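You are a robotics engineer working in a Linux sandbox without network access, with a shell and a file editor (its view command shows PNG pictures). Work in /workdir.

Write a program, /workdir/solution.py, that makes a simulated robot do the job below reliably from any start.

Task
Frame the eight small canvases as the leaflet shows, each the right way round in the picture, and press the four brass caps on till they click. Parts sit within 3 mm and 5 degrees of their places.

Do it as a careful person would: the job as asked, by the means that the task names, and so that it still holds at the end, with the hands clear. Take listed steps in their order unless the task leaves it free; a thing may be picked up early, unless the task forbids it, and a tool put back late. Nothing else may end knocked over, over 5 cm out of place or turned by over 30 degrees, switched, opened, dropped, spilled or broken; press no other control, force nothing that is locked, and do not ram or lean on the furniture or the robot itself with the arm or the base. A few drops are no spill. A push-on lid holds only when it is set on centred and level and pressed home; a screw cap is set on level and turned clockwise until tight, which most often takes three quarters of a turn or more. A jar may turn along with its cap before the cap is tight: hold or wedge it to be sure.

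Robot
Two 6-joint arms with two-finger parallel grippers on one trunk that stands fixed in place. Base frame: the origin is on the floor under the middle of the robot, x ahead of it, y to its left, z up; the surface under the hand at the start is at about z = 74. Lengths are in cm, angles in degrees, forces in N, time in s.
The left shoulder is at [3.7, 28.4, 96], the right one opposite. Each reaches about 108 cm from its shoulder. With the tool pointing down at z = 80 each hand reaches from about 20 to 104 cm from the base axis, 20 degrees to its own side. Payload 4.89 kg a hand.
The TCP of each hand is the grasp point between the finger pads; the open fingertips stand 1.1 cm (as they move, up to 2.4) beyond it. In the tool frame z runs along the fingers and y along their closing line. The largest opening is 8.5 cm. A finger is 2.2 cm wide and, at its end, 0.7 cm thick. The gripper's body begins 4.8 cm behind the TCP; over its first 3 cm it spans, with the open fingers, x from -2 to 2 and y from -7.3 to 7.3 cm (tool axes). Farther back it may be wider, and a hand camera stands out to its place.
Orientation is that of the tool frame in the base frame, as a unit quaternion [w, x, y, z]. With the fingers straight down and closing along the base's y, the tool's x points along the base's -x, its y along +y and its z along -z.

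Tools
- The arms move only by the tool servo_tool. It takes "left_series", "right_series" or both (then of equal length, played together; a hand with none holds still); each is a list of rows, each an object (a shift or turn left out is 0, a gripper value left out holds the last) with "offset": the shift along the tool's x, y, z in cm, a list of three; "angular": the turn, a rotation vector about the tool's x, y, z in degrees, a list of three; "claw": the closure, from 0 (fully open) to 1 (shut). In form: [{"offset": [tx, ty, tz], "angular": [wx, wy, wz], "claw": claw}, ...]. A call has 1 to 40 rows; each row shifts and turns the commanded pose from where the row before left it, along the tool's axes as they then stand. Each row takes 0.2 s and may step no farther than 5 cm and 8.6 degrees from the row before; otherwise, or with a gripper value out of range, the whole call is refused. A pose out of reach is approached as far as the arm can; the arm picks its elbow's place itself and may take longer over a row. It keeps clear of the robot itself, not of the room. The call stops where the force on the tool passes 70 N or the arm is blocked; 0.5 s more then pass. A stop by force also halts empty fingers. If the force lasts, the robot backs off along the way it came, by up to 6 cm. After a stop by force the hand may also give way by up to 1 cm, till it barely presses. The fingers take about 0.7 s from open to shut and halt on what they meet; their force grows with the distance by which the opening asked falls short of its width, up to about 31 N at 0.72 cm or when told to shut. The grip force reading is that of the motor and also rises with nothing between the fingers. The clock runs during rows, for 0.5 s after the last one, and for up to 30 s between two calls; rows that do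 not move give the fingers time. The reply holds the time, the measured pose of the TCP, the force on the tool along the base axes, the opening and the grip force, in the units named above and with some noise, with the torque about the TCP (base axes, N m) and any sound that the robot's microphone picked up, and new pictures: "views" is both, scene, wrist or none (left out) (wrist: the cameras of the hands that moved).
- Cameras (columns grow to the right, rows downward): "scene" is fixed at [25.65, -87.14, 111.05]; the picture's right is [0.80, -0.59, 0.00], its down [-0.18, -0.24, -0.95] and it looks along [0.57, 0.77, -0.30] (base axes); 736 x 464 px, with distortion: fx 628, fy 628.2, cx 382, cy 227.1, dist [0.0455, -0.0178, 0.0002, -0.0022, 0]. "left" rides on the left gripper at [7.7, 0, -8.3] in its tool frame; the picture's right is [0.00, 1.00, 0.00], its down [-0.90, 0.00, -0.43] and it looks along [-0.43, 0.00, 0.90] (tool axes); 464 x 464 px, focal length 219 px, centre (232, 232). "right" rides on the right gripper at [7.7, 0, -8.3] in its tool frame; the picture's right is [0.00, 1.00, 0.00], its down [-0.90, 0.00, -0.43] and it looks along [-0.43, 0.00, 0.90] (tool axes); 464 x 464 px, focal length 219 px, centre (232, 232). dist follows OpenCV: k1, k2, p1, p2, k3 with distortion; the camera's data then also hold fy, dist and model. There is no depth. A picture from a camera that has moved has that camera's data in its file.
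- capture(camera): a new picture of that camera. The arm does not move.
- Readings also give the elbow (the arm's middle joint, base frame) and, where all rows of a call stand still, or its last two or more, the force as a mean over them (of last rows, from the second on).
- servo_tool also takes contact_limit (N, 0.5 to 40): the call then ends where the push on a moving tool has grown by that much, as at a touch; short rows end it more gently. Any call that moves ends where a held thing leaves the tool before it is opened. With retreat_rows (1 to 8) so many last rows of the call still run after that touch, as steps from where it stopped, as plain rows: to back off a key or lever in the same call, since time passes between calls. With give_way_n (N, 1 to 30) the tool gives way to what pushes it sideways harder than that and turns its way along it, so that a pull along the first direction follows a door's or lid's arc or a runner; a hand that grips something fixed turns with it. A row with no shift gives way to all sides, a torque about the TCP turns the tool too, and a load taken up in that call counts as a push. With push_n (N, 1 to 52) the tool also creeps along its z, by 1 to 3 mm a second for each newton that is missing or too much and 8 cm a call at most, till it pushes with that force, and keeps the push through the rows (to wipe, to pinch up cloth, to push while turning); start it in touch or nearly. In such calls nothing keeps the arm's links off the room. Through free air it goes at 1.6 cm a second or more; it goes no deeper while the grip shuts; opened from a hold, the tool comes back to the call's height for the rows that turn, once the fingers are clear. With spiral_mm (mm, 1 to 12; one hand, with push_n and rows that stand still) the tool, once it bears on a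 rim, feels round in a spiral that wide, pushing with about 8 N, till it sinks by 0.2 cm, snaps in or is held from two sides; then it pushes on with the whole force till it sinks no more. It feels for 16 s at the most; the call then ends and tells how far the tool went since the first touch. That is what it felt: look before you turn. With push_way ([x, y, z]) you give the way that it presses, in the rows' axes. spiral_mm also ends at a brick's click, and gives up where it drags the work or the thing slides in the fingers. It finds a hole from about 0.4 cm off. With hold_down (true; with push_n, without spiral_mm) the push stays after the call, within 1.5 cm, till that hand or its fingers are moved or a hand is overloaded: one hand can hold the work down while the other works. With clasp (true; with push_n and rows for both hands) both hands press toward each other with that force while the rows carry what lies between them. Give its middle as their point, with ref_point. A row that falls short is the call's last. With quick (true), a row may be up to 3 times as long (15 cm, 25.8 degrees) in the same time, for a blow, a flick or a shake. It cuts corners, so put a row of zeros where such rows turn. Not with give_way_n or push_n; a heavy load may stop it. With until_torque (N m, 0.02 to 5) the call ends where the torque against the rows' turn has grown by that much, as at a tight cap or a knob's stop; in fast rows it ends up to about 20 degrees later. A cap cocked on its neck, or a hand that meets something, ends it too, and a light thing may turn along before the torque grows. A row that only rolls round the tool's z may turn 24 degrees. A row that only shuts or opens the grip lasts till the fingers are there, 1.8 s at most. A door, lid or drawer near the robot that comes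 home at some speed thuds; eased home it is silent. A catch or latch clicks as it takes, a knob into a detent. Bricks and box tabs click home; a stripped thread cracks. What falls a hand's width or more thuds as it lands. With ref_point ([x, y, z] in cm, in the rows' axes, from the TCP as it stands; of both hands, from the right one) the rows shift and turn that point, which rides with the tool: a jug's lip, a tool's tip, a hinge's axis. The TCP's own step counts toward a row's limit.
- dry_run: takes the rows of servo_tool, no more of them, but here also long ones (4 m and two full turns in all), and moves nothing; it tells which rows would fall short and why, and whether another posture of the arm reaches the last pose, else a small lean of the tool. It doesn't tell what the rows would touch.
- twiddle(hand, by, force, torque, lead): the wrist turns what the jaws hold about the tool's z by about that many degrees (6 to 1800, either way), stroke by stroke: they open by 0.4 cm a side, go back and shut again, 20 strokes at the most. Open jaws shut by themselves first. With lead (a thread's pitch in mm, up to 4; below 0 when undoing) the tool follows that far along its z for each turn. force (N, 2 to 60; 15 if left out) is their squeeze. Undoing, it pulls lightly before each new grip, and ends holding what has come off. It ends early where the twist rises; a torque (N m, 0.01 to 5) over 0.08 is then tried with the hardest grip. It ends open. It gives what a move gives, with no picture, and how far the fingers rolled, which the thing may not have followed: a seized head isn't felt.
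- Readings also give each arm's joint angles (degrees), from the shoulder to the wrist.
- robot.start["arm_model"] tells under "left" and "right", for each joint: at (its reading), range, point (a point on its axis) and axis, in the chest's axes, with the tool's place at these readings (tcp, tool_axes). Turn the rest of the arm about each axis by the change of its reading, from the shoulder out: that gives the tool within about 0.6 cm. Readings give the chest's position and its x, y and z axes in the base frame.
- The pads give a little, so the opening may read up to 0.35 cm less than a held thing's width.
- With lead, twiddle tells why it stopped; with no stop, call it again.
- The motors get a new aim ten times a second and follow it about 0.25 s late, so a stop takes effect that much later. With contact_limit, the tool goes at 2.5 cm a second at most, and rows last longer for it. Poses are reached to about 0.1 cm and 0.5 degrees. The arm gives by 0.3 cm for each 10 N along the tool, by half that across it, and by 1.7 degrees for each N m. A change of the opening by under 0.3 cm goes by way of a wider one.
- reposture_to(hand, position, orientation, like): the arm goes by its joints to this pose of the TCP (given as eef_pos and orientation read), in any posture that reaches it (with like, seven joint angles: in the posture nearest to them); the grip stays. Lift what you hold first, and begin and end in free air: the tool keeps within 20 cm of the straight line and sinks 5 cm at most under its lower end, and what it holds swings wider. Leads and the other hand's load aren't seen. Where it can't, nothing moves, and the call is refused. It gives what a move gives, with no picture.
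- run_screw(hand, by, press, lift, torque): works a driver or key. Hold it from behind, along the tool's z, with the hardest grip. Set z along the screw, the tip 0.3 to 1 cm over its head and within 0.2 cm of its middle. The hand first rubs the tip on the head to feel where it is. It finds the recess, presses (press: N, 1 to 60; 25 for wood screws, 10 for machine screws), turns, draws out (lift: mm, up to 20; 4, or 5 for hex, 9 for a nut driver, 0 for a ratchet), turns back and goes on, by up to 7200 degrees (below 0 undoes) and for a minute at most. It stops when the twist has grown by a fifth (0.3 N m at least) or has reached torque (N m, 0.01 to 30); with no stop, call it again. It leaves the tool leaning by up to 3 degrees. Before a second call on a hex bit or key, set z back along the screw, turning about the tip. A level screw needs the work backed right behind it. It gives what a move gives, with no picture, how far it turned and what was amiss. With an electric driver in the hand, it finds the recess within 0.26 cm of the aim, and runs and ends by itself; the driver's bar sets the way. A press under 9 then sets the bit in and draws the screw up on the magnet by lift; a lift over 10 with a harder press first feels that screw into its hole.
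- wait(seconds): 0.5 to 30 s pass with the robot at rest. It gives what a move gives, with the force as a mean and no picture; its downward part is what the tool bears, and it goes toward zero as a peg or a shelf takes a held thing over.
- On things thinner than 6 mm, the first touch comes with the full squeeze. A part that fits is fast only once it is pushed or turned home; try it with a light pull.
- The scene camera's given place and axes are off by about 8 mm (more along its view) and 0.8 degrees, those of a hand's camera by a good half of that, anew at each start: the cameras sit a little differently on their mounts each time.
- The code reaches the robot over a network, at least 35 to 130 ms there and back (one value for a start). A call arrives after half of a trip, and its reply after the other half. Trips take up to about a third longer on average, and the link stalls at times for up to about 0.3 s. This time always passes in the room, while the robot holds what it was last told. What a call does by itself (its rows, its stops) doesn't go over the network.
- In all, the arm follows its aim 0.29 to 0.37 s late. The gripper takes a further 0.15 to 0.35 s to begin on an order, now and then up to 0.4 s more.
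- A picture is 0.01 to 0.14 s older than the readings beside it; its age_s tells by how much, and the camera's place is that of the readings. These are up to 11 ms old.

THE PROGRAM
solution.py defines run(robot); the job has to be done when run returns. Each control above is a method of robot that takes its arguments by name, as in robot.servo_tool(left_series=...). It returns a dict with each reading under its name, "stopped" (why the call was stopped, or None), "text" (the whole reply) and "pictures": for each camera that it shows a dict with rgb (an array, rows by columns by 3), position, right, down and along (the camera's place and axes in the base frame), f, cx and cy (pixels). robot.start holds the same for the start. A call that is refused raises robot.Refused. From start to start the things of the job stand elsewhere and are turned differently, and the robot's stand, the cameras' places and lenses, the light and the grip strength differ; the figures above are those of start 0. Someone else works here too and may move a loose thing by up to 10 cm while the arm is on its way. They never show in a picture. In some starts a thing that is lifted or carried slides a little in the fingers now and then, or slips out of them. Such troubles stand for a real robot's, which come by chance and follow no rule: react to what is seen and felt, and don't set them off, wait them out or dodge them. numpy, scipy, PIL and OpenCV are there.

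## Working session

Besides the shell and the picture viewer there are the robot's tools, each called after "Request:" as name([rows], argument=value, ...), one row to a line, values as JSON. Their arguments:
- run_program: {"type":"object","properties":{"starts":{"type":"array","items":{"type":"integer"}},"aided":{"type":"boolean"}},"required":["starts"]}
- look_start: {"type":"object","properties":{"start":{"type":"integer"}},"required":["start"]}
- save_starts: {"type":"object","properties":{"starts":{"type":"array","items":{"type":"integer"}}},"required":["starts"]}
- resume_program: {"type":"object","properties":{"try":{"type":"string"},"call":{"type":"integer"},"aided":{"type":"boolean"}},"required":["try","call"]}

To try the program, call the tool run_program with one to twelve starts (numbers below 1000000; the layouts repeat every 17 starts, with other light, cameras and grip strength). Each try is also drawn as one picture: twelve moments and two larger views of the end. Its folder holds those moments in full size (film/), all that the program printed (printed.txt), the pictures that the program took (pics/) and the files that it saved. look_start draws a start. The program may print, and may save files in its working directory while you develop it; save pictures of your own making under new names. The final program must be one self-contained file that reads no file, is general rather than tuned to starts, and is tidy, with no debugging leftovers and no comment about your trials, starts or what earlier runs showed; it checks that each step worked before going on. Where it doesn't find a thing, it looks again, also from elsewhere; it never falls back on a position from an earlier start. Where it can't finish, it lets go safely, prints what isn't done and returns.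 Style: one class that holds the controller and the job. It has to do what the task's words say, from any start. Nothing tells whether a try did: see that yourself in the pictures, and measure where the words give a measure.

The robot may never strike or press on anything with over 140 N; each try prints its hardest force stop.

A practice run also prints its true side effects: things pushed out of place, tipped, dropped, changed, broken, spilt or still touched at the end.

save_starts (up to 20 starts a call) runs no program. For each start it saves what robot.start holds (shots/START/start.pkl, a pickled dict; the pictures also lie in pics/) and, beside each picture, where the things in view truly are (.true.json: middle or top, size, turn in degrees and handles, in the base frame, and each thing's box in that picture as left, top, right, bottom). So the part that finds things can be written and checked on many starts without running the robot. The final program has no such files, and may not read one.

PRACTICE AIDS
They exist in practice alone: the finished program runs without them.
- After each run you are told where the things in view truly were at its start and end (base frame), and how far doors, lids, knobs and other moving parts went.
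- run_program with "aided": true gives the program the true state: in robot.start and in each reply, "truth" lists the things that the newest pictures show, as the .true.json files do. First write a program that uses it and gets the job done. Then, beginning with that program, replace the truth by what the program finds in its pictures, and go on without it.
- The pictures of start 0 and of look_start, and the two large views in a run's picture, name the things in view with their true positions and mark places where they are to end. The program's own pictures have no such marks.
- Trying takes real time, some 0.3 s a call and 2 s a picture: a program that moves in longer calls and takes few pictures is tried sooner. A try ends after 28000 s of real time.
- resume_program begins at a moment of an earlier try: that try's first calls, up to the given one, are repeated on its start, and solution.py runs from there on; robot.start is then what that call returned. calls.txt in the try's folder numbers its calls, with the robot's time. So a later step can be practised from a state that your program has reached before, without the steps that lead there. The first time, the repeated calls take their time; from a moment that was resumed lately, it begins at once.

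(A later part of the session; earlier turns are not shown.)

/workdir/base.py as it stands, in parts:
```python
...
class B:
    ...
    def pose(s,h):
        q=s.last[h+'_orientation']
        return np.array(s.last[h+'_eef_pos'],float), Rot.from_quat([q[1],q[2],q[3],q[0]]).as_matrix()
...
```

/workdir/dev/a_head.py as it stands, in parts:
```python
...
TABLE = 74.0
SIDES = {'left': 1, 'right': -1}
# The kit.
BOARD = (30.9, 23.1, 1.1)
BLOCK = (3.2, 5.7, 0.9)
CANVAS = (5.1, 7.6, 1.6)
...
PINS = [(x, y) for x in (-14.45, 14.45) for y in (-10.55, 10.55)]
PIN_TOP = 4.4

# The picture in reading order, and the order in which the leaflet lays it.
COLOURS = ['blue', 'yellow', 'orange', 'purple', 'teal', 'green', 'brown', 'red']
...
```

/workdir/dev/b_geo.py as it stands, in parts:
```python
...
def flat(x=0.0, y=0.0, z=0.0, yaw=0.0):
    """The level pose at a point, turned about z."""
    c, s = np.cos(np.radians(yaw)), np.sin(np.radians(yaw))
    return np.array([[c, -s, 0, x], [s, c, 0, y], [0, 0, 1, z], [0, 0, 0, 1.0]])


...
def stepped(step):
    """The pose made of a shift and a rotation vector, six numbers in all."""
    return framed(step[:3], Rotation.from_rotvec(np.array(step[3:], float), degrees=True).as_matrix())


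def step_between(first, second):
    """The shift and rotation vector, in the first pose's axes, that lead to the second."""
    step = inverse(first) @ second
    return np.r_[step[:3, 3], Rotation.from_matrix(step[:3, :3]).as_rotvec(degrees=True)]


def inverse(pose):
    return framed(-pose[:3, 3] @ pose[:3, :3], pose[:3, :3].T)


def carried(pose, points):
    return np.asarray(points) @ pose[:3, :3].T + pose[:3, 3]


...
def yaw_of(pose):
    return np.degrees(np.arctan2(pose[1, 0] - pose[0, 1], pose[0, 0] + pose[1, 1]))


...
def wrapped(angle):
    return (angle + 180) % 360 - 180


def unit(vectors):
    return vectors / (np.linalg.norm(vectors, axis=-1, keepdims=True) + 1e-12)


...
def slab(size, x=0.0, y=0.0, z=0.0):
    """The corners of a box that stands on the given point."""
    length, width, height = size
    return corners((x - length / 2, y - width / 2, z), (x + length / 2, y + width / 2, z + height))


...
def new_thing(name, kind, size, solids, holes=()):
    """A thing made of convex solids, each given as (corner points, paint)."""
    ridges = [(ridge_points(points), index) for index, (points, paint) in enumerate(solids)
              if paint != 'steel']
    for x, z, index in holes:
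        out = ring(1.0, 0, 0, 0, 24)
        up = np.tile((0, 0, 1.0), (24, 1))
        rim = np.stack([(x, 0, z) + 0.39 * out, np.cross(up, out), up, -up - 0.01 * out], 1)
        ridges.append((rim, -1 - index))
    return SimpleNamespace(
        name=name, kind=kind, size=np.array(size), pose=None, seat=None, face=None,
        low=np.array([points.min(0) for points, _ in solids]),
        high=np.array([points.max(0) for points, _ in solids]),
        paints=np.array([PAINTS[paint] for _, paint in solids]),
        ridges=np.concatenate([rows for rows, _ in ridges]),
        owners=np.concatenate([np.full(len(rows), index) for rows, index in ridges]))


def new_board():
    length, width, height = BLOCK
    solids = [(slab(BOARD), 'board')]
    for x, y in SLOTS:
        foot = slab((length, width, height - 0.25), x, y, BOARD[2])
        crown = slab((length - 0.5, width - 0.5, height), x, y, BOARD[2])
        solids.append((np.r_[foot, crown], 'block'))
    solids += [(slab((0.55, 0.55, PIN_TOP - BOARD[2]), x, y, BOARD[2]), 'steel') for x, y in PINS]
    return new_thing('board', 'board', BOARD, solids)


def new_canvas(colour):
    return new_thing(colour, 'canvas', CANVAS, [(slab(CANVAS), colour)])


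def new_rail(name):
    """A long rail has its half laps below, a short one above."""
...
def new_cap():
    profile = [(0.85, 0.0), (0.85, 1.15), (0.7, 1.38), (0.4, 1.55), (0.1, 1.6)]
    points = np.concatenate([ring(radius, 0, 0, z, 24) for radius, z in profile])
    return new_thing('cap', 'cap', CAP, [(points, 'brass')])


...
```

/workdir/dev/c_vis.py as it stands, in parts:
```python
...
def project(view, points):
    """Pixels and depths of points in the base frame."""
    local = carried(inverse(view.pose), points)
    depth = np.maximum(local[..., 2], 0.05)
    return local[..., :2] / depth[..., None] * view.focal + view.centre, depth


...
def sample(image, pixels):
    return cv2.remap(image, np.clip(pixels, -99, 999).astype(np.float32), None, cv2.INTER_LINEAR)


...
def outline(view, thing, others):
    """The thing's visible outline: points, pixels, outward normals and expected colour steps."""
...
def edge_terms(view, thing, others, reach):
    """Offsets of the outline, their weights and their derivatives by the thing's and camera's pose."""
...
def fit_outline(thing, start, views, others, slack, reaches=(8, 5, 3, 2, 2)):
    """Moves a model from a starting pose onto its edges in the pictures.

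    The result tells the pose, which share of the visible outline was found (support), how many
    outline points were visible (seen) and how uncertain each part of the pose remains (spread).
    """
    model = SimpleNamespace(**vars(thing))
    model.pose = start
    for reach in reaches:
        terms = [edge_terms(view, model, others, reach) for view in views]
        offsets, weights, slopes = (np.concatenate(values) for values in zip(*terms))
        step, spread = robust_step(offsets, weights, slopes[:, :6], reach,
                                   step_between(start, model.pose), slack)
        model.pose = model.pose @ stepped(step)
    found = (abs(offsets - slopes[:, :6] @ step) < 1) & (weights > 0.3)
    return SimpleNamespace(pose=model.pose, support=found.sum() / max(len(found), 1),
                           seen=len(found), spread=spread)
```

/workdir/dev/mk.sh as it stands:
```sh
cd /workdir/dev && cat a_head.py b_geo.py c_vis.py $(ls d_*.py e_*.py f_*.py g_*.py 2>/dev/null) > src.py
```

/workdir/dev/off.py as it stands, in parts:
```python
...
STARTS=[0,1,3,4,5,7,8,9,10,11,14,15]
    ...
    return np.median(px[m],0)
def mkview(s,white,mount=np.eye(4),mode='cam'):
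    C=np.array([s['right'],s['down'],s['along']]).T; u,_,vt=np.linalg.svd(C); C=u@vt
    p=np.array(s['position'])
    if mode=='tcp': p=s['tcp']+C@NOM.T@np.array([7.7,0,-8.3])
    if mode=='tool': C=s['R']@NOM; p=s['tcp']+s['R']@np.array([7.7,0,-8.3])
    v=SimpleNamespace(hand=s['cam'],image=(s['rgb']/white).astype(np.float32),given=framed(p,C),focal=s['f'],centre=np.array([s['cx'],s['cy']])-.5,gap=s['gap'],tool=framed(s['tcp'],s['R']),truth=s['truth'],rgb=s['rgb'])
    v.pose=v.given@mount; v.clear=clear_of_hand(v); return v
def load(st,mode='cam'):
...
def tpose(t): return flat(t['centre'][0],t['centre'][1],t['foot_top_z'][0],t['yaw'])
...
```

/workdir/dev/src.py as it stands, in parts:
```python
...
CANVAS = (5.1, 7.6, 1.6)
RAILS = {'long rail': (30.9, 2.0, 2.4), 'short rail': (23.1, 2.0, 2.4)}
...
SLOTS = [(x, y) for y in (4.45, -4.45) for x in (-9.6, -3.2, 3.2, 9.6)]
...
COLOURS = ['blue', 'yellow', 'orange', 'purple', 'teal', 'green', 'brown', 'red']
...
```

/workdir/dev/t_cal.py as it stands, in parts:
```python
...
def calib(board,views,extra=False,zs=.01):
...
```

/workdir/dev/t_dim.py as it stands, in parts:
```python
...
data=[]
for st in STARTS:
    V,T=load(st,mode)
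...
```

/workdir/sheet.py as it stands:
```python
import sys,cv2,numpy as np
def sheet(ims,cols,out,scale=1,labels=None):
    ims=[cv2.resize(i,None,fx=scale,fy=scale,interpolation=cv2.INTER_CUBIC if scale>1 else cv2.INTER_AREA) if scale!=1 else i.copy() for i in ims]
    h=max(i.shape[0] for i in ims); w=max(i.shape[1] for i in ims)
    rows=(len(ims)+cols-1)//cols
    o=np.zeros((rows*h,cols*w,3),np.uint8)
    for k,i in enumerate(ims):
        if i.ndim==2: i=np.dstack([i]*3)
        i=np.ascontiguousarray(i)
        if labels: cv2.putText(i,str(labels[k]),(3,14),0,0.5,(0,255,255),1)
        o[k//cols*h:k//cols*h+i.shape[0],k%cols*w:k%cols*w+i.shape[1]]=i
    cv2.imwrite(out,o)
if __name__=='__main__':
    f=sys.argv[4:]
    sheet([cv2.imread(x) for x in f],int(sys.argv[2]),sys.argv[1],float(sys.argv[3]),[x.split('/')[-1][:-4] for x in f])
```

```bash
cd /workdir/dev && python - <<'E'
s=open('a_head.py').read()
s=s.replace("BOARD = (30.9, 23.1, 1.1)","BOARD = (30.8, 23.0, 1.06)").replace("BLOCK = (3.2, 5.7, 0.9)","BLOCK = (3.3, 5.8, 0.95)")
open('a_head.py','w').write(s)
s=open('b_geo.py').read()
s=s.replace("height - 0.25), x","height - 0.3), x").replace("(length - 0.5, width - 0.5, height)","(length - 0.33, width - 0.33, height)")
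s=s.replace("""    return new_thing('board', 'board', BOARD, solids)
""","""    board = new_thing('board', 'board', BOARD, solids)
    crisp = (board.owners == 0) | (board.ridges[:, 0, 2] > BOARD[2] + height - 0.31)
    board.ridges, board.owners = board.ridges[crisp], board.owners[crisp]
    return board
""")
open('b_geo.py','w').write(s)
s=open('off.py').read()
s=s.replace("mode='cam'","mode='tcp'")
s+='''
def calload(st):
    V,T=load(st); M,B=pickle.load(open('/workdir/dev/cal.pkl','rb'))[st]
    for h in SIDES:
        for v in V[h]: v.pose=v.given@M[h]
    b=new_board(); b.pose=B
    return V,T,b
def thing_of(t):
    n=t['name']
    o=new_canvas(n.split()[0]) if 'canvas' in n else new_rail(n.split()[0]+' rail') if 'rail' in n else new_cap() if 'cap' in n else new_board()
    o.pose=tpose(t)
    if 'rail' in n and t['size'][0]<5: o.pose=o.pose@flat(yaw=90)
    return o
'''
open('off.py','w').write(s)
E
sh mk.sh; cat > t_cal2.py <<'E'
from t_cal import *
C={}
for st in STARTS:
    V,T=load(st); M={}
    for h in SIDES:
        b=new_board(); b.pose=tpose([t for t in T if 'board' in t['name']][0])
        calib(b,V[h][4:]); M[h],f,sd=calib(b,V[h][4:])
        D=np.array([step_between(b.pose,fit_outline(b,b.pose,[v],[],np.array([1,1,.001,.001,.001,3]),(2,2)).pose)[[0,1,5]] for v in V[h][4:]])
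        print(st,h[0],step_between(np.eye(4),M[h]),'%.2f %.2f'%(f,sd),'view sd',D.std(0))
    C[st]=(M,b.pose)
pickle.dump(C,open('cal.pkl','wb'))
E
python t_cal2.py; cat > t_pin.py <<'E'
from off import *
g=(np.arange(81)-40)*.02
ims=[]
for z in(4.3,4.4):
  for x,y in PINS:
    acc=0;n=0
    for st in STARTS:
        V,T,b=calload(st) if (st,) not in globals().setdefault('CC',{}) else CC[(st,)]
        if st in (0,1,3,4): CC[(st,)]=V,T,b
        else: continue
        P=carried(b.pose,np.dstack(np.broadcast_arrays(x+np.sign(x)*g[None],y+np.sign(y)*g[:,None],z+0*g[None])))
        for v in V['left'][5:]+V['right'][5:]:
            px,d=project(v,P)
            if sample(v.clear,px).min()>.99 and d.mean()<25: acc=acc+sample(v.image,px); n+=1
    im=cv2.resize(np.clip(acc/n*240,0,255).astype(np.uint8),None,fx=4,fy=4); im[162,::4]=255; im[::4,162]=255; ims.append(im)
sheet(ims,4,'/workdir/v/a.png')
E
sed -i 's/for st in STARTS:/for st in (0,1,3,4):/' t_pin.py; python t_pin.py
```

```text
0 l [-0.332  0.411  0.569 -0.295  0.629  0.534] 0.98 0.28 view sd [0.011 0.011 0.044]
0 r [-0.038  0.058  0.076  0.346  0.173 -0.013] 0.98 0.32 view sd [0.012 0.028 0.027]
1 l [ 0.326 -0.398 -1.058 -0.131  0.069 -0.037] 0.98 0.29 view sd [0.011 0.013 0.018]
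1 r [ 0.214 -0.254  0.523 -0.498  0.04  -0.138] 0.97 0.30 view sd [0.013 0.011 0.022]
3 l [ 0.362  0.106 -0.006 -0.519  0.216 -0.187] 0.99 0.26 view sd [0.013 0.019 0.032]
3 r [ 0.111 -0.072 -0.067  0.002 -0.198  0.493] 0.99 0.27 view sd [0.008 0.018 0.026]
4 l [-0.233 -0.133  0.114 -0.115  0.166  0.156] 0.98 0.35 view sd [0.018 0.018 0.043]
4 r [ 0.393  0.015  0.552 -0.263 -0.209  0.369] 0.98 0.28 view sd [0.009 0.014 0.041]
5 l [ 0.168 -0.077  0.537 -0.274 -0.393 -0.338] 0.98 0.28 view sd [0.016 0.011 0.038]
5 r [ 0.101  0.022  0.333 -0.049  0.23  -0.49 ] 0.98 0.25 view sd [0.014 0.006 0.022]
7 l [-0.043  0.094 -0.334 -0.316  0.091  0.105] 0.98 0.29 view sd [0.017 0.009 0.036]
7 r [-0.324 -0.054  0.097  0.319 -0.426 -0.418] 0.99 0.27 view sd [0.012 0.016 0.024]
8 l [-0.152  0.099  0.421  0.172 -0.205  0.394] 0.99 0.29 view sd [0.009 0.02  0.03 ]
8 r [-0.11   0.26  -0.621  0.101  0.122 -0.067] 0.99 0.30 view sd [0.016 0.027 0.022]
9 l [-0.274  0.136 -0.125 -0.103  0.019  0.44 ] 0.99 0.27 view sd [0.011 0.005 0.036]
9 r [-0.167  0.073 -0.072  0.108  0.21  -0.092] 1.00 0.28 view sd [0.01  0.018 0.024]
10 l [-0.243  0.127 -0.16  -0.177 -0.258 -0.185] 0.99 0.27 view sd [0.009 0.011 0.034]
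10 r [-0.012 -0.044 -0.582 -0.417  0.234  0.51 ] 0.99 0.34 view sd [0.014 0.02  0.034]
11 l [ 0.07  -0.494  0.473 -0.637 -0.364  0.072] 0.98 0.27 view sd [0.011 0.016 0.032]
11 r [ 0.386  0.338  0.235 -0.056 -0.024 -0.182] 1.00 0.26 view sd [0.011 0.015 0.031]
14 l [-0.363 -0.568 -0.633 -0.064  0.485  0.201] 0.97 0.28 view sd [0.008 0.022 0.033]
14 r [ 0.102 -0.126  0.717  0.62  -0.099 -0.139] 0.98 0.25 view sd [0.01  0.009 0.026]
15 l [-0.1    0.265  0.983 -0.079 -0.734  0.033] 0.99 0.28 view sd [0.008 0.018 0.035]
15 r [ 0.017  0.326 -0.39   0.06  -0.015 -0.105] 0.98 0.24 view sd [0.008 0.01  0.025]
```

View /workdir/v/a.png

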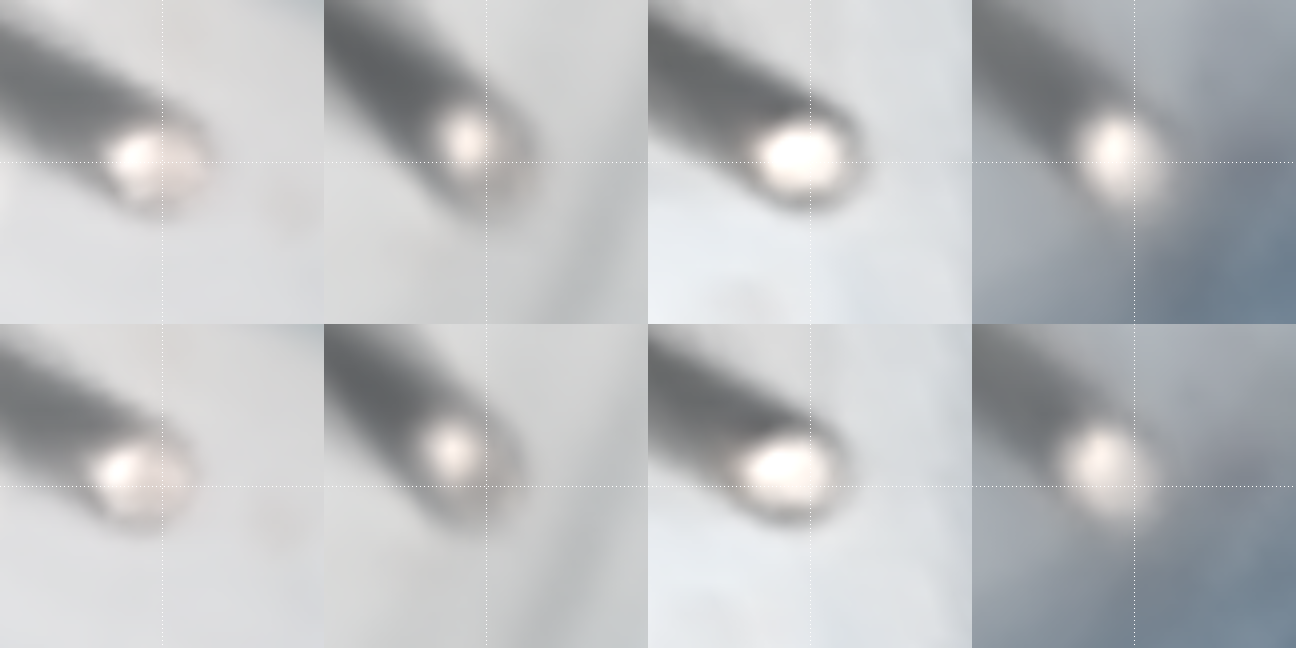

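```bash
cd /workdir/dev && cat > t_col.py <<'E'
from off import *
TEX={c:[] for c in COLOURS}; COL={}; RES={}
ON=np.array([2,2,.001,.001,.001,10])
for st in STARTS:
    V,T,b=calload(st); things=[thing_of(t) for t in T if 'board' not in t['name']]+[b]
    allv=V['left']+V['right']
    for t in things[:-1]:
        vs=V['left'] if t.kind=='canvas' else V['right']
        oth=[o for o in things if o is not t and np.linalg.norm(o.pose[:2,3]-t.pose[:2,3])<25]
        f=fit_outline(t,t.pose,vs,oth,ON,(3,2,2)); d=step_between(t.pose,f.pose); t.pose=f.pose
        if f.support<.75 or np.abs(d[:2]).max()>.15: print(st,t.name,'%.2f'%f.support,f.seen,d)
        for v in vs:
            P,px,n,s=outline(v,t,oth)
            if not len(P): continue
            o,w,J=edge_terms(v,t,oth,2); q=carried(inverse(t.pose),P)
            RES.setdefault(t.name if t.kind!='canvas' else 'canvas',[]).append(np.c_[o,w,J[:,:3],q])
            if t.kind=='canvas':
                gx,gy=np.meshgrid((np.arange(51)-25)*.1,(37.5-np.arange(76))*.1)
                px,dep=project(v,carried(t.pose,np.dstack([gx,gy,gx*0+1.6])))
                if sample(v.clear,px).min()>.99 and dep.mean()<30 and np.linalg.norm(v.pose[:2,3]-t.pose[:2,3])<25: TEX[t.name].append((st,sample(v.image,px)))
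            else:
                px,dep=project(v,carried(t.pose,np.c_[np.linspace(-.3,.3,9)*t.size[0],np.zeros(9),np.full(9,t.size[2]-.1)]))
                ok=sample(v.clear,px[None])[0]>.99
                if ok.all(): COL.setdefault(t.kind,[]).append(sample(v.image,px[None])[0].mean(0))
    for v in allv:
        for k,p in(('board',[(0,0,1.06),(6.4,0,1.06),(0,9,1.06),(0,-9,1.06)]),('block',[(x,y,2) for x,y in SLOTS])):
            px,_=project(v,carried(b.pose,np.array(p))); ok=sample(v.clear,px[None])[0]>.99
            if ok.any(): COL.setdefault(k,[]).append(np.median(sample(v.image,px[None])[0][ok],0))
for k,c in COL.items(): print(k,np.percentile(c,[2,50,98],axis=0).ravel())
for c in COLOURS:
    m=np.array([np.median(t.reshape(-1,3),0) for _,t in TEX[c]]); print(c,len(m),np.percentile(m,[2,50,98],axis=0).ravel())
pickle.dump((TEX,RES),open('tex.pkl','wb'))
sheet([np.clip(np.mean([t for _,t in TEX[c]],0)[...,::-1]*215,0,255).astype(np.uint8) for c in COLOURS],4,'/workdir/v/a.png',4)
E
python t_col.py
```

```text
rail [0.727 0.543 0.351 0.808 0.616 0.405 0.915 0.702 0.477]
cap [0.463 0.361 0.103 0.63  0.522 0.281 0.839 0.772 0.595]
board [0.217 0.219 0.222 0.277 0.279 0.285 0.349 0.355 0.36 ]
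block [0.763 0.632 0.446 0.894 0.751 0.537 1.035 0.882 0.628]
blue 11 [0.257 0.412 0.793 0.294 0.436 0.845 0.339 0.486 0.916]Traceback (most recent call last):
  File "/workdir/dev/t_col.py", line 31, in <module>
    m=np.array([np.median(t.reshape(-1,3),0) for _,t in TEX[c]]); print(c,len(m),np.percentile(m,[2,50,98],axis=0).ravel())
                                                                                 ~~~~~~~~~~~~~^^^^^^^^^^^^^^^^^^^^
    return _quantile_unchecked(
        a, q, axis, out, overwrite_input, method, keepdims, weights)
    return _ureduce(a,
                    func=_quantile_ureduce_func,
    ...<5 lines>...
                    overwrite_input=overwrite_input,
                    method=method)
    r = func(a, **kwargs)
    result = _quantile(arr,
                       quantiles=q,
    ...<2 lines>...
                       out=out,
                       weights=wgt)
    slices_having_nans = np.isnan(arr[-1, ...])
                                  ~~~^^^^^^^^^
IndexError: index -1 is out of bounds for axis 0 with size 0
```

View /workdir/v/a.png

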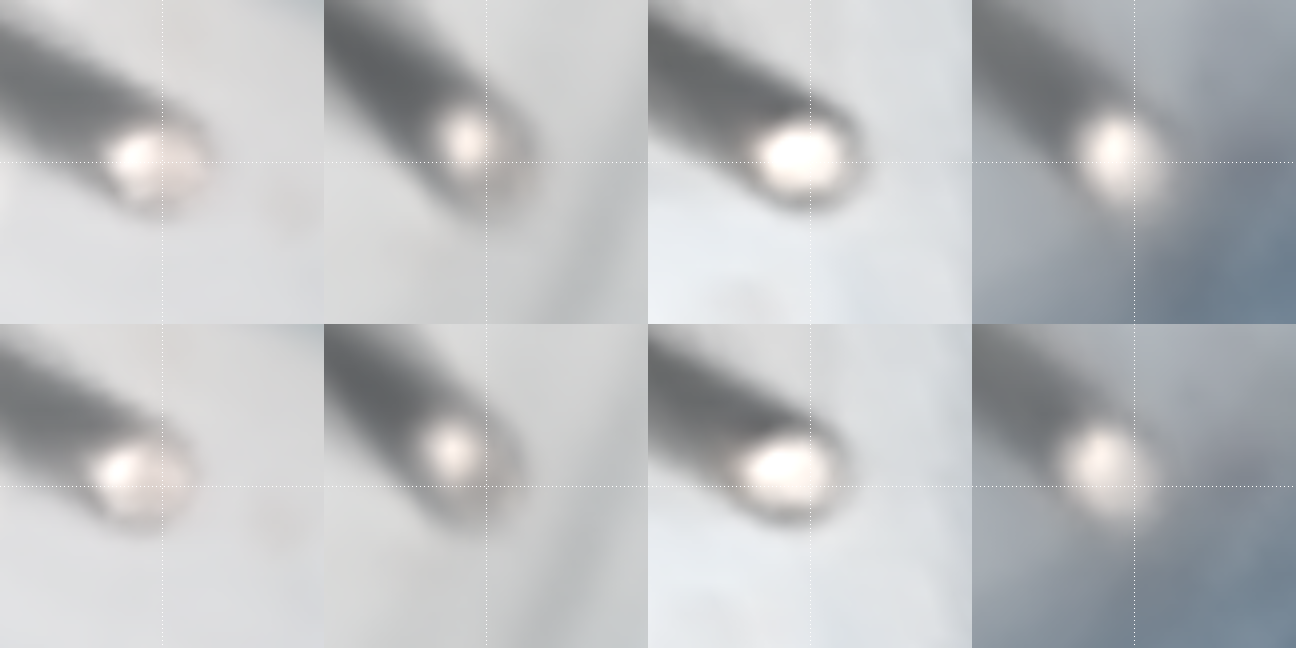

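```bash
cd /workdir/dev && python - <<'E'
from off import *
for st in STARTS[:4]:
    V,T=load(st); print(st,[t['name'][:6] for t in T])
print(V['left'][0].truth)
E
```

```text
0 ['backin', 'blue m', 'yellow', 'orange', 'purple', 'teal m', 'green ', 'brown ', 'red mi', 'long f', 'long f', 'short ', 'short ', 'corner', 'corner', 'corner']
1 ['backin', 'blue m', 'yellow', 'orange', 'purple', 'teal m', 'green ', 'brown ', 'red mi', 'long f', 'long f', 'short ', 'short ', 'corner', 'corner', 'corner']
3 ['backin', 'blue m', 'yellow', 'orange', 'purple', 'teal m', 'green ', 'brown ', 'red mi', 'long f', 'long f', 'short ', 'short ', 'corner', 'corner', 'corner']
4 ['backin', 'blue m', 'yellow', 'orange', 'purple', 'teal m', 'green ', 'brown ', 'red mi', 'long f', 'long f', 'short ', 'short ', 'corner', 'corner', 'corner']
[{'name': 'backing board', 'centre': [80.9, 4.7, 76.2], 'size': [30.9, 23.1, 4.4], 'yaw': -22.0, 'tilt': 0, 'foot_top_z': [74.0, 78.4]}, {'name': 'blue mini canvas', 'centre': [81.8, 50.5, 74.8], 'size': [5.1, 7.6, 1.6], 'yaw': 166.0, 'tilt': 0, 'foot_top_z': [74.0, 75.6]}, {'name': 'yellow mini canvas', 'centre': [70.3, 29.2, 74.8], 'size': [5.1, 7.6, 1.6], 'yaw': 99.0, 'tilt': 0, 'foot_top_z': [74.0, 75.6]}, {'name': 'orange mini canvas', 'centre': [93.9, 38.6, 74.8], 'size': [5.1, 7.6, 1.6], 'yaw': -38.0, 'tilt': 0, 'foot_top_z': [74.0, 75.6]}, {'name': 'purple mini canvas', 'centre': [81.3, 27.5, 74.8], 'size': [5.1, 7.6, 1.6], 'yaw': 75.0, 'tilt': 0, 'foot_top_z': [74.0, 75.6]}, {'name': 'teal mini canvas', 'centre': [91.7, 26.2, 74.8], 'size': [5.1, 7.6, 1.6], 'yaw': -80.0, 'tilt': 0, 'foot_top_z': [74.0, 75.6]}, {'name': 'green mini canvas', 'centre': [68.8, 52.4, 74.8], 'size': [5.1, 7.6, 1.6], 'yaw': 101.0, 'tilt': 0, 'foot_top_z': [74.0, 75.6]}, {'name':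 'brown mini canvas', 'centre': [69.0, 43.0, 74.8], 'size': [5.1, 7.6, 1.6], 'yaw': -27.0, 'tilt': 0, 'foot_top_z': [74.0, 75.6]}, {'name': 'red mini canvas', 'centre': [81.4, 38.5, 74.8], 'size': [5.1, 7.6, 1.6], 'yaw': -67.0, 'tilt': 0, 'foot_top_z': [74.0, 75.6]}, {'name': 'long frame rail', 'centre': [79.5, -16.6, 75.2], 'size': [30.9, 2.0, 2.4], 'yaw': 6.0, 'tilt': 0, 'foot_top_z': [74.0, 76.4]}, {'name': 'long frame rail', 'centre': [82.9, -22.7, 75.2], 'size': [30.9, 2.0, 2.4], 'yaw': 1.0, 'tilt': 0, 'foot_top_z': [74.0, 76.4]}, {'name': 'short frame rail', 'centre': [77.6, -28.4, 75.2], 'size': [23.1, 2.0, 2.4], 'yaw': -3.0, 'tilt': 0, 'foot_top_z': [74.0, 76.4]}, {'name': 'short frame rail', 'centre': [88.4, -43.7, 75.2], 'size': [23.1, 2.0, 2.4], 'yaw': -173.0, 'tilt': 0, 'foot_top_z': [74.0, 76.4]}, {'name': 'corner cap', 'centre': [97.9, -17.6, 74.8], 'size': [1.7, 1.7, 1.6], 'yaw': -50.0, 'tilt': 0, 'foot_top_z': [74.0, 75.6]}, {'name': 'corner cap', 'centre': [81.8, -37.1, 74.8], 'size': [1.7, 1.7, 1.6], 'yaw': 62.0, 'tilt': 0, 'foot_top_z': [74.0, 75.6]}, {'name': 'corner cap', 'centre': [102.0, -28.5, 74.8], 'size': [1.7, 1.7, 1.6], 'yaw': 111.0, 'tilt': 0, 'foot_top_z': [74.0, 75.6]}]
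```

```bash
cd /workdir/dev && sed -i 's/dep.mean()<30/dep.mean()<38/' t_col.py && python t_col.py && cat > t_res.py <<'E'
from off import *
TEX,RES=pickle.load(open('tex.pkl','rb'))
for k,R in RES.items():
    R=np.concatenate(R); R=R[(R[:,1]>.5)&(abs(R[:,0])<1.5)]; o,g,q=R[:,0],R[:,2:5],R[:,5:]
    if k=='cap':
        for z in np.unique(np.round(q[:,2],2)):
            m=np.round(q[:,2],2)==z; print(' z',z,m.sum(),'%.2f px %.3f cm'%(np.median(o[m]),np.median(o[m]/np.linalg.norm(g[m],axis=1))))
        continue
    size=np.array(CANVAS if k=='canvas' else RAILS[k])
    hole=(abs(q[:,1])<.45)&(abs(q[:,0])<size[0]/2-.3)&(abs(q[:,0])>size[0]/2-1.7)&(k!='canvas')
    D=np.c_[g*q/size,np.ones(len(o))][~hole]
    print(k,size+np.linalg.lstsq(D,o[~hole])[0][:3],np.linalg.lstsq(D,o[~hole])[0][3],'nobias',size+np.linalg.lstsq(D[:,:3],o[~hole])[0],o.std())
    if hole.any():
        c=np.c_[np.sign(q[:,0])*(size[0]/2-1),0*o,q[:,2]]
        D=np.c_[g[:,0]*np.sign(q[:,0]),(g*(q-c)).sum(1)/.39][hole]; print(' hole dx, dr',np.linalg.lstsq(D,o[hole])[0],hole.sum())
E
python t_res.py
```

```text
rail [0.727 0.543 0.351 0.808 0.616 0.405 0.915 0.702 0.477]
cap [0.463 0.361 0.103 0.63  0.522 0.281 0.839 0.772 0.595]
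board [0.217 0.219 0.222 0.277 0.279 0.285 0.349 0.355 0.36 ]
block [0.763 0.632 0.446 0.894 0.751 0.537 1.035 0.882 0.628]
blue 21 [0.228 0.365 0.726 0.274 0.418 0.826 0.332 0.479 0.907]
yellow 25 [0.924 0.802 0.261 1.06  0.933 0.308 1.166 1.043 0.405]
orange 8 [0.993 0.509 0.181 1.018 0.524 0.2   1.07  0.562 0.23 ]
purple 29 [0.429 0.294 0.59  0.517 0.348 0.705 0.558 0.396 0.771]
teal 8 [0.216 0.635 0.683 0.229 0.652 0.705 0.24  0.703 0.76 ]
green 17 [0.286 0.546 0.322 0.353 0.654 0.396 0.41  0.721 0.448]
brown 21 [0.503 0.368 0.283 0.572 0.417 0.323 0.676 0.499 0.398]
red 27 [0.797 0.23  0.212 0.901 0.274 0.266 0.987 0.322 0.307]
canvas [5.127 7.626 1.535] -0.29501588435943116 nobias [5.053 7.559 1.517] 0.33811486661652695
long rail [30.875  2.041  2.311] -0.13616316845601475 nobias [30.843  2.002  2.307] 0.4795230563765125
 hole dx, dr [ 0.003 -0.059] 3256
short rail [23.084  2.054  2.324] -0.19814120977671226 nobias [23.033  2.001  2.317] 0.43761104829119357
 hole dx, dr [-0.002 -0.068] 3535
 z 0.0 1688 -0.42 px -0.075 cm
 z 0.23 250 -0.20 px -0.034 cm
 z 0.24 37 -0.17 px -0.028 cm
 z 0.4 69 -0.12 px -0.021 cm
 z 0.41 216 -0.14 px -0.023 cm
 z 0.57 94 -0.05 px -0.008 cm
 z 0.58 189 -0.10 px -0.017 cm
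 z 0.74 110 -0.04 px -0.006 cm
 z 0.75 169 -0.09 px -0.017 cm
 z 0.91 135 -0.07 px -0.012 cm
 z 0.92 140 -0.10 px -0.018 cm
 z 1.15 739 -0.18 px -0.030 cm
 z 1.26 39 -0.11 px -0.021 cm
 z 1.27 217 -0.18 px -0.028 cm
 z 1.38 848 -0.24 px -0.042 cm
 z 1.46 4 -0.29 px -0.037 cm
 z 1.47 5 -0.30 px -0.036 cm
 z 1.55 21 -0.41 px -0.056 cm
```

View /workdir/v/a.png

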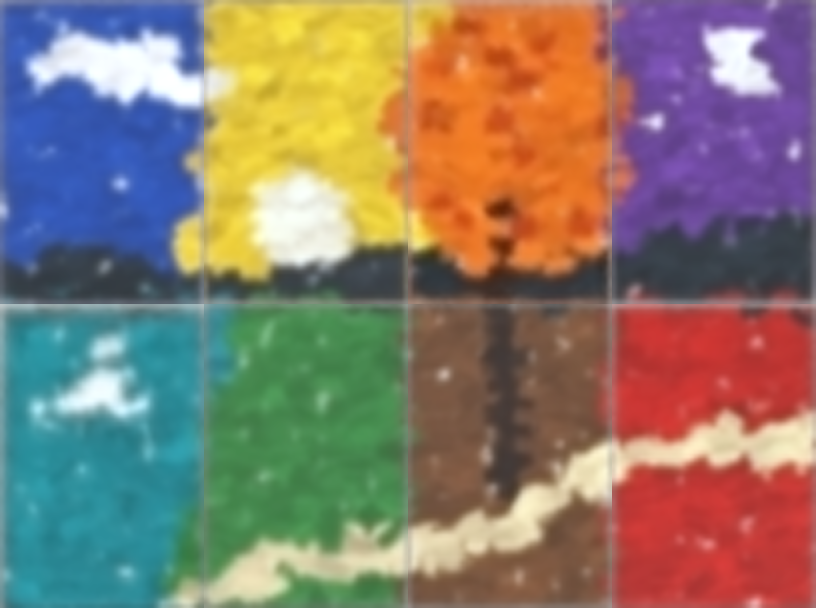

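```bash
cd /workdir/dev && python - <<'E'
from off import *
TEX,RES=pickle.load(open('tex.pkl','rb'))
P={'b':(0.26,0.41,0.82),'y':(1.05,0.92,0.3),'o':(1.02,0.52,0.2),'p':(0.51,0.34,0.7),'t':(0.22,0.65,0.7),'g':(0.35,0.65,0.39),'n':(0.57,0.41,0.31),'r':(0.9,0.27,0.26),'.':(1.08,1.08,1.08),'-':(1.05,0.98,0.78),'#':(0.26,0.29,0.33)}
allow={'blue':'b.#y','yellow':'y.#o','orange':'oy#','purple':'p.#o','teal':'t.g-','green':'gt-','brown':'n-#','red':'r-'}
rows={}
for c in COLOURS:
    t=np.mean([x for _,x in TEX[c]],0); t=cv2.resize(t[1:-1,1:-1],(10,15),interpolation=cv2.INTER_AREA)
    ks=allow[c]; A=np.array([P[k] for k in ks])
    rows[c]=[''.join(ks[np.argmin(((A-p)**2).sum(1))] for p in r) for r in t]
txt='\n'.join('\n'.join(' '.join(rows[c][i] for c in COLOURS[k:k+4]) for i in range(15)) for k in (0,4))
print(txt)
s=open('a_head.py').read()
s=s[:s.index('# The picture in reading order')]+'''# The picture in reading order, the order in which the leaflet lays it, and a sketch of it.
COLOURS = ['blue', 'yellow', 'orange', 'purple', 'teal', 'green', 'brown', 'red']
LAYING = ['purple', 'orange', 'yellow', 'blue', 'red', 'brown', 'green', 'teal']
SKETCH = """
'''+txt+'''
"""
LETTERS = dict(zip('byoptgnr.-#', COLOURS + ['white', 'cream', 'slate']))

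# How things look in a picture that is scaled to make the table white.
PAINTS = {
    'table': (0.9, 0.9, 0.9), 'board': (0.28, 0.28, 0.28), 'hole': (0.3, 0.3, 0.3),
    'block': (0.9, 0.75, 0.54), 'rail': (0.76, 0.57, 0.37), 'brass': (0.55, 0.42, 0.15),
    'steel': (0.5, 0.5, 0.5), 'blue': (0.26, 0.41, 0.82), 'yellow': (1.05, 0.92, 0.3),
    'orange': (1.02, 0.52, 0.2), 'purple': (0.51, 0.34, 0.7), 'teal': (0.22, 0.65, 0.7),
    'green': (0.35, 0.65, 0.39), 'brown': (0.57, 0.41, 0.31), 'red': (0.9, 0.27, 0.26),
    'white': (1.08, 1.08, 1.08), 'cream': (1.05, 0.98, 0.78), 'slate': (0.26, 0.29, 0.33),
}
'''
open('a_head.py','w').write(s)

s=open('b_geo.py').read()
s=s.replace('''    return new_thing(colour, 'canvas', CANVAS, [(slab(CANVAS), colour)])
''','''    canvas = new_thing(colour, 'canvas', CANVAS, [(slab(CANVAS), colour)])
    row, column = divmod(COLOURS.index(colour), 4)
    lines = SKETCH.split()[60 * row + column:60 * (row + 1):4]
    canvas.sketch = np.float32([[PAINTS[LETTERS[letter]] for letter in line] for line in lines])
    canvas.face = cv2.GaussianBlur(cv2.resize(canvas.sketch, FACE.shape[1::-1]), (0, 0), 1.5)
    return canvas
''').replace("(x, 0, z) + 0.39 * out","(x, 0, z) + 0.35 * out").replace("seat=None, face=None,","seat=None,")
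s=s.replace("[(0.85, 0.0), (0.85, 1.15), (0.7, 1.38), (0.4, 1.55), (0.1, 1.6)]","[(0.8, 0.0), (0.84, 0.2), (0.84, 1.13), (0.67, 1.36), (0.38, 1.52), (0.1, 1.57)]")
open('b_geo.py','w').write(s)
s=open('a_head.py').read()
s=s.replace("PIN_TOP = 4.4\n","PIN_TOP = 4.4\nFACE = np.dstack(np.meshgrid(np.linspace(-2.5, 2.5, 51), np.linspace(3.75, -3.75, 76), [CANVAS[2]]))\n")
open('a_head.py','w').write(s)
s=open('c_vis.py').read()
s=s[:s.index("    found = (abs(offsets - slopes")]+'''    found = (abs(offsets - slopes[:, :6] @ step) < 1.2) & (weights > 0.3)
    ways = unit(slopes[:, :2])
    sides = [sign * ways[:, axis] > 0.8 for axis in (0, 1) for sign in (-1, 1)]
    worst = min([found[side].mean() for side in sides if side.sum() >= 6], default=0.0)
    return SimpleNamespace(pose=model.pose, support=(found.sum() / max(len(found), 1) + worst) / 2,
                           seen=len(found), spread=spread)


def face_seen(view, pose):
    """A canvas's face as the picture shows it at this pose, and where it is in clear view."""
    pixels = project(view, carried(pose, FACE))[0]
    clear = np.float32(sample(view.clear, pixels) > 0.99)
    clear[:2] = clear[-2:] = clear[:, :2] = clear[:, -2:] = 0
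    return sample(view.image, pixels), clear


def pattern(face, clear, blur):
    """A face's pattern, rid of shading and scaled to unit length."""
    def smooth(values, width):
        total = cv2.GaussianBlur(values * clear[..., None], (0, 0), width)
        return total / (cv2.GaussianBlur(clear, (0, 0), width)[..., None] + 1e-6)
    logs = np.log(face + 0.15)
    return unit(((smooth(logs, blur) - smooth(logs, 6 + 3 * blur)) * clear[..., None]).ravel())


def fit_face(canvas, start, view, slack, blurs=(4, 4, 4, 2, 2, 2, 1, 1, 1)):
    """Moves a canvas from a starting pose till its face matches the picture; tells how well."""
    pose, prior = start, 1 / np.square(slack)
    nudges = np.diag([0.03, 0.03, 0.05, 0.5, 0.5, 0.5])
    for blur in blurs:
        face, clear = face_seen(view, pose)
        if clear.mean() < 0.3:
            return SimpleNamespace(pose=start, support=0.0)
        wanted, seen = pattern(canvas.face, clear, blur), pattern(face, clear, blur)
        slopes = np.array([(pattern(face_seen(view, pose @ stepped(nudge))[0], clear, blur) - seen)
                           / nudge.sum() for nudge in nudges]) * 30
        step = np.linalg.solve(slopes @ slopes.T + np.diag(prior),
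                               30 * slopes @ (wanted - seen) - prior * step_between(start, pose))
        pose = pose @ stepped(step)
    return SimpleNamespace(pose=pose, support=float(wanted @ seen))


def ramp(values, zero, one):
    return np.clip((values - zero) / (one - zero), 0, 1)


def likeness(image, kind):
    """What a search for this kind of thing looks at: -1 to 1, or the hues for a canvas."""
    red, green, blue = image.transpose(2, 0, 1)
    if kind == 'canvas':
        return np.dstack([red - green, (red + green) / 2 - blue, 0.5 * (image.mean(2) - 0.6)])
    if kind == 'board':
        return 2 * ramp(image.min(2), 0.65, 0.45) - 1
    hue = (green - blue) / np.maximum(red - blue, 0.02)
    hue_fits = ramp(hue, 0.5, 0.6) if kind == 'cap' else ramp(hue, 0.25, 0.35) * ramp(hue, 0.8, 0.7)
    return 2 * ramp((red - blue) / (red + 0.1), 0.17, 0.3) * hue_fits - 1


def top_view(views, kind, grid, heights):
    """Likeness on a level grid: the least over the heights, mostly from the nearest pictures."""
    total, weights = 0.0, 1e-6
    for view in views:
        image = np.float32(likeness(view.image, kind))
        pixels = [project(view, grid + (0, 0, height))[0] for height in heights]
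        clear = np.min([sample(view.clear, layer) for layer in pixels], 0) > 0.99
        weight = (clear * (30 / np.linalg.norm(grid - view.pose[:3, 3], axis=2)) ** 8)[..., None]
        total = total + weight * np.atleast_3d(np.min([sample(image, layer) for layer in pixels], 0))
        weights = weights + weight
    return np.float32(total / weights)


def level_grid(window, cell, level):
    (x0, x1), (y0, y1) = window
    return np.dstack(np.meshgrid(np.arange(x0, x1, cell), np.arange(y0, y1, cell), [level], indexing='ij'))


def sightings(thing, views, window, level, count=6):
    """The poses on a level, best first, at which the pictures look most like the thing."""
    length, width, height = thing.size
    cell = 0.25 if thing.kind == 'cap' else 0.5
    grid = level_grid(window, cell, level)
    heights = [height] if thing.kind == 'canvas' else [0.2, height / 2, height - 0.2]
    top = top_view(views, thing.kind, grid, heights)
    span = np.ceil((np.hypot(length, width) / 2 + 1) / cell) * cell
    around = level_grid([(-span, span + cell / 2)] * 2, cell, 0.0)
    yaws = {'cap': [0], 'canvas': range(0, 360, 10)}.get(thing.kind, range(0, 180, 2))
    scores = []
    for yaw in yaws:
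        x, y, _ = carried(flat(yaw=-yaw), around).transpose(2, 0, 1)
        beyond = np.maximum(abs(x) - length / 2, abs(y) - width / 2)
        if thing.kind == 'cap':
            beyond = np.hypot(x, y) - length / 2
        inside, border = np.float32(beyond < -0.1), np.float32((beyond > 0.3) & (beyond < 1.2))
        if thing.kind == 'canvas':
            cells = np.dstack([(x / length + 0.5) * 10 - 0.5, (0.5 - y / width) * 15 - 0.5])
            hues = sample(likeness(thing.sketch, 'canvas'), np.clip(cells, 0, (9, 14))) * inside[..., None]
            match = sum(cv2.filter2D(top[..., k], -1, hues[..., k], borderType=0) for k in range(3))
            power = cv2.filter2D(np.square(top).sum(2), -1, inside, borderType=0)
            scores.append(2 * match / (power + np.square(hues).sum()))
        else:
            kernel = inside / inside.sum() - border / border.sum()
            scores.append(cv2.filter2D(top, -1, kernel / 2, borderType=0))
    best, turn = np.max(scores, 0), np.argmax(scores, 0)
    peaks = np.argwhere((best >= cv2.dilate(best, np.ones((7, 7)))) & (best > 0.3))
    peaks = sorted(map(tuple, peaks), key=lambda peak: -best[peak])[:count]
    return [(flat(*grid[peak], yaws[turn[peak]]), best[peak]) for peak in peaks]
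'''
open('c_vis.py','w').write(s)
E
sh mk.sh; cat > t_find.py <<'E'
from off import *
ON=np.array([2,2,.001,.001,.001,15])
WIN=((56,118),(-70,76))
for st in STARTS[int(sys.argv[1])::2]:
    V,T,b=calload(st); truth=[thing_of(t) for t in T]
    vs=V['left'][:5]+V['right'][:5]; out=[]; t0=time.time()
    for th in [new_board(),new_rail('long rail'),new_rail('short rail'),new_cap()]+[new_canvas(c) for c in COLOURS]:
        s=th.name[:5]+':'
        for p,sc in sightings(th,vs,WIN,TABLE,6 if th.kind in('cap','rail') else 2):
            f=fit_outline(th,p,vs,[],ON,(6,4,2,2))
            good=[np.linalg.norm(f.pose[:2,3]-t.pose[:2,3])<.25 and (th.kind!='canvas' or abs(wrapped(yaw_of(f.pose)-yaw_of(t.pose)))<3) for t in truth if t.name==th.name]
            s+=' %s%d/%d'%('*' if any(good) else '',sc*100,f.support*100)
            if th.kind=='canvas':
                v=max(vs,key=lambda v:face_seen(v,f.pose)[1].mean()-np.linalg.norm(v.pose[:3,3]-f.pose[:3,3])/100)
                s+='/%d,%d'%tuple(100*fit_face(th,f.pose@flat(yaw=a),v,ON,(2,)).support for a in(0,180))
        out.append(s)
    print(st,' | '.join(out),'%.0fs'%(time.time()-t0))
E
python t_find.py 0 > /tmp/o0 & python t_find.py 1 > /tmp/o1; wait; cat /tmp/o0 /tmp/o1
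```

```text
bbbbbbbbbb yyyyyyyyyy yyoooooooo pppppppppp
bbb.bbb.bb yyyyyyyyyy yooooooooo ppppp..ppp
bb.......b yyyyyyyyyy oooooooooo ppppp..ppp
b......... .yyyyyyyyy oooooooooo ppppp...pp
bbbbb..... .yyyyyyyyy oooooooooo oppppp..pp
bbbbbbbbbb yyyyyyyyyo oooooooooo oppppppppp
bbbbbbbbbb yyyyyyyyyo oooooooooo pppppppppp
bbbbbbbbbb yyyyyyyyyy oooooooooo pppppppppp
bbbbbbbbbb yyyyyyyyyy oooooooooo oppppppppp
bbbbbbbbbb yy.....yyy oooooooooo pppppppppp
bbbbbbbbbb yy.....yyy oooo#ooooo pppppppppp
bbbbbbbbby yy.....yyy yooooooooo pp#pp#####
bb####bbby yyy....o## oooooooooo p#########
########by ooy####### ###o##oo## ##########
########## ########## ########## ##########
tttttttttt tggggggggg nnnn#nnnnn rrrrrrrrrr
ttttt-tttt tggggggggg nnnn#nnnnn rrrrrrrrrr
ttttt-tttt tggggggggg nnnn##nnnn rrrrrrrrrr
tttt..tttt tggggggggg nnnn#nnnnn rrrrrrrrrr
ttt...tttt gggggggggg nnnn#nnnnn rrrrrrrrrr
tttttttttt gggggggggg nnnn#nnnnn rrrrr-rrr-
tttttttttt gggggggggg nnnnn#nnnn rrr-------
tttttttttt gggggggggg nnnn##nn-- ----------
tttttttttt gggggggggg nnnn#nn--- -rrrrrrrrr
tttttttttt gggggggggg nnnnn----- rrrrrrrrrr
tttttttttg gggggggggg nnn-n--nnn rrrrrrrrrr
tttttttttg ggggggg--g -------nnn rrrrrrrrrr
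tttttttttg gg-------- ---nnnnnnn rrrrrrrrrr
ttttttttgg g---g---g- nnnnnnnnnn rrrrrrrrrr
ttttttttg- ----gggggg nnnnnnnnnn rrrrrrrrrr
0 board: *80/93 56/60 | long : *95/97 *94/93 74/55 70/31 68/59 67/35 | short: 95/36 95/42 94/39 *92/96 *92/93 69/37 | cap: *83/100 *71/100 70/100 68/41 65/25 62/42 | blue: *92/85/92,4 66/32/34,3 | yello: *96/89/93,0 77/24/-19,2 | orang: *98/98/78,-2 88/29/-2,0 | purpl: *94/95/89,-3 53/87/35,0 | teal: *97/99/83,-3 96/36/22,7 | green: *95/93/92,4 84/49/-4,3 | brown: *95/95/92,0 79/31/7,-1 | red: *97/95/93,44 90/27/9,6 14s
3 board: *83/95 52/30 | long : *90/96 *89/76 *89/76 73/31 70/45 69/33 | short: *95/70 91/30 *91/97 91/36 90/38 87/41 | cap: *84/100 *82/100 *76/100 74/100 68/26 62/42 | blue: *94/89/93,6 64/92/20,-11 | yello: *96/84/93,-3 76/20/-28,0 | orang: *98/97/79,0 88/23/-19,6 | purpl: *95/99/88,-1 51/89/36,-1 | teal: *97/92/83,-6 95/34/-1,1 | green: *97/94/91,4 91/30/55,5 | brown: *96/85/93,-1 89/22/51,-26 | red: *98/94/93,46 93/22/-21,-3 15s
5 board: *79/92 57/16 | long : *92/91 91/43 74/30 72/27 72/27 72/28 | short: *97/97 93/42 92/40 92/41 90/43 *88/96 | cap: 77/37 76/97 *72/100 *69/100 68/21 *63/100 | blue: *95/73/93,5 64/100/9,-3 | yello: *95/89/94,-2 78/10/5,-2 | orang: *97/96/73,-3 86/95/0,1 | purpl: *96/100/90,-4 53/75/35,0 | teal: *97/100/79,-2 79/0/14,-7 | green: *96/91/91,3 56/25/36,-1 | brown: *94/94/94,-1 77/27/0,-1 | red: *98/94/94,50 86/93/0,0 12s
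8 board: *77/97 57/61 | long : *95/97 *95/97 *95/80 71/30 71/45 69/40 | short: 96/38 95/37 95/42 95/35 *92/97 *92/96 | cap: 83/100 *77/100 74/34 *71/100 *71/100 69/21 | blue: *94/87/92,5 65/96/13,-2 | yello: *96/95/95,-2 77/20/-4,4 | orang: *97/98/76,1 89/19/-14,6 | purpl: *96/94/89,-4 52/88/36,-1 | teal: *98/97/81,-2 96/42/7,1 | green: *96/91/92,4 92/33/-5,7 | brown: *96/89/92,0 82/24/0,-6 | red: *98/91/93,43 93/22/-5,-21 13s
10 board: *79/96 47/16 | long : *93/85 *90/91 69/29 63/37 63/26 63/22 | short: 96/41 94/40 94/39 92/33 *92/91 *86/87 | cap: *75/100 73/100 73/40 *73/100 *71/100 70/41 | blue: *94/100/92,3 65/100/8,-1 | yello: *97/90/94,-3 77/16/-34,-4 | orang: *98/97/76,-3 88/85/1,0 | purpl: *96/98/88,-6 54/100/34,-3 | teal: *97/100/78,-1 96/27/8,4 | green: *96/90/93,4 92/35/20,2 | brown: *97/86/93,0 83/13/3,0 | red: *98/86/94,48 84/97/0,-1 15s
14 board: *81/98 48/58 | long : *92/85 *90/68 71/45 71/36 71/33 71/29 | short: *95/99 *92/93 91/32 91/31 90/33 88/28 | cap: *91/100 *86/100 83/100 *81/100 74/35 69/25 | blue: *93/68/92,5 67/99/11,0 | yello: *97/96/95,-2 77/21/22,5 | orang: *98/83/72,-2 89/19/-13,6 | purpl: *95/100/89,-5 54/68/36,0 | teal: *96/99/79,-1 79/0/-13,-4 | green: *93/95/92,4 55/24/40,0 | brown: *95/88/93,0 85/15/11,11 | red: *97/92/95,51 94/24/-24,-7 14s
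1 board: *80/95 51/49 | long : *94/86 *94/86 *89/93 72/31 70/43 69/52 | short: 95/38 95/37 *93/97 90/39 *89/96 87/35 | cap: *87/100 *82/100 80/100 *74/100 71/20 67/28 | blue: *94/86/93,5 67/99/11,-2 | yello: *97/97/95,-3 77/25/30,7 | orang: *97/94/75,3 88/18/2,1 | purpl: *95/100/88,-4 55/86/35,0 | teal: *98/99/78,-1 95/33/-7,-1 | green: *97/100/92,4 92/26/-10,6 | brown: *94/88/93,0 83/24/2,-7 | red: *98/92/94,57 92/27/15,18 14s
4 board: *80/96 51/43 | long : *96/95 *94/93 72/38 72/31 71/31 70/40 | short: 96/41 *95/96 93/39 91/35 91/39 *90/95 | cap: *90/100 *86/100 84/100 *83/100 78/39 72/41 | blue: *95/94/93,4 66/98/7,3 | yello: *96/88/93,-5 78/20/-44,-7 | orang: *97/82/70,4 88/23/-14,6 | purpl: *93/83/89,-6 52/95/35,-1 | teal: 97/13/11,23 *96/98/78,0 | green: *96/87/89,4 92/29/38,-3 | brown: *96/91/94,0 91/27/49,-25 | red: *98/88/94,57 92/17/12,14 14s
7 board: *80/96 57/15 | long : *94/83 *93/82 75/54 73/36 68/32 68/42 | short: *97/96 95/38 94/33 93/35 *93/99 92/37 | cap: *91/97 *90/100 *90/100 84/100 75/24 65/30 | blue: *95/77/92,3 67/99/12,-2 | yello: *97/96/93,-3 77/25/4,-12 | orang: *97/90/65,4 86/94/0,1 | purpl: *94/97/88,-6 54/79/35,0 | teal: *98/99/81,0 80/30/-4,0 | green: *95/97/93,2 60/28/11,3 | brown: *94/90/93,-1 77/19/-3,15 | red: *98/94/94,45 84/88/1,0 12s
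9 board: *81/98 50/59 | long : *91/82 *90/73 72/33 69/48 68/43 67/31 | short: 93/34 92/33 91/27 91/31 *90/89 *88/97 | cap: *84/100 *79/100 72/49 70/100 68/31 *67/100 | blue: *94/79/91,6 66/100/14,0 | yello: *96/94/93,0 77/28/15,5 | orang: *97/96/73,-3 89/21/-17,7 | purpl: *92/100/89,-3 51/80/34,1 | teal: *97/100/81,-1 90/37/-9,-6 | green: *96/92/92,5 92/44/37,2 | brown: *93/90/93,0 91/32/62,-20 | red: *97/94/93,46 94/27/9,13 14s
11 board: *78/96 47/11 | long : *94/93 *92/93 72/28 72/30 67/58 | short: *95/99 92/36 92/45 91/41 91/38 *90/99 | cap: *86/100 82/100 79/42 *79/100 73/45 *67/100 | blue: *94/76/92,4 64/99/16,-2 | yello: *97/97/94,-3 78/22/-45,-5 | orang: *97/96/77,0 88/35/-5,1 | purpl: *93/100/90,-3 54/77/35,-1 | teal: *97/99/82,-1 96/42/-6,0 | green: *96/96/92,4 92/48/5,-7 | brown: *96/90/91,0 88/38/5,-25 | red: *97/94/93,46 93/28/9,10 14s
15 board: *84/98 58/60 | long : *93/89 92/41 74/26 72/27 71/52 70/39 | short: *95/90 93/37 93/38 91/34 90/38 *90/78 | cap: *84/100 *83/100 83/100 *82/100 72/24 69/36 | blue: *95/97/93,4 65/93/17,-10 | yello: *97/87/94,-3 76/14/-40,-2 | orang: *97/87/75,0 89/21/-12,5 | purpl: *94/99/89,-5 54/97/36,-1 | teal: *97/93/81,-7 80/9/0,6 | green: *96/95/92,5 55/39/40,31 | brown: *94/91/93,0 82/21/39,-25 | red: *97/95/94,53 94/26/5,-15 14s
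```

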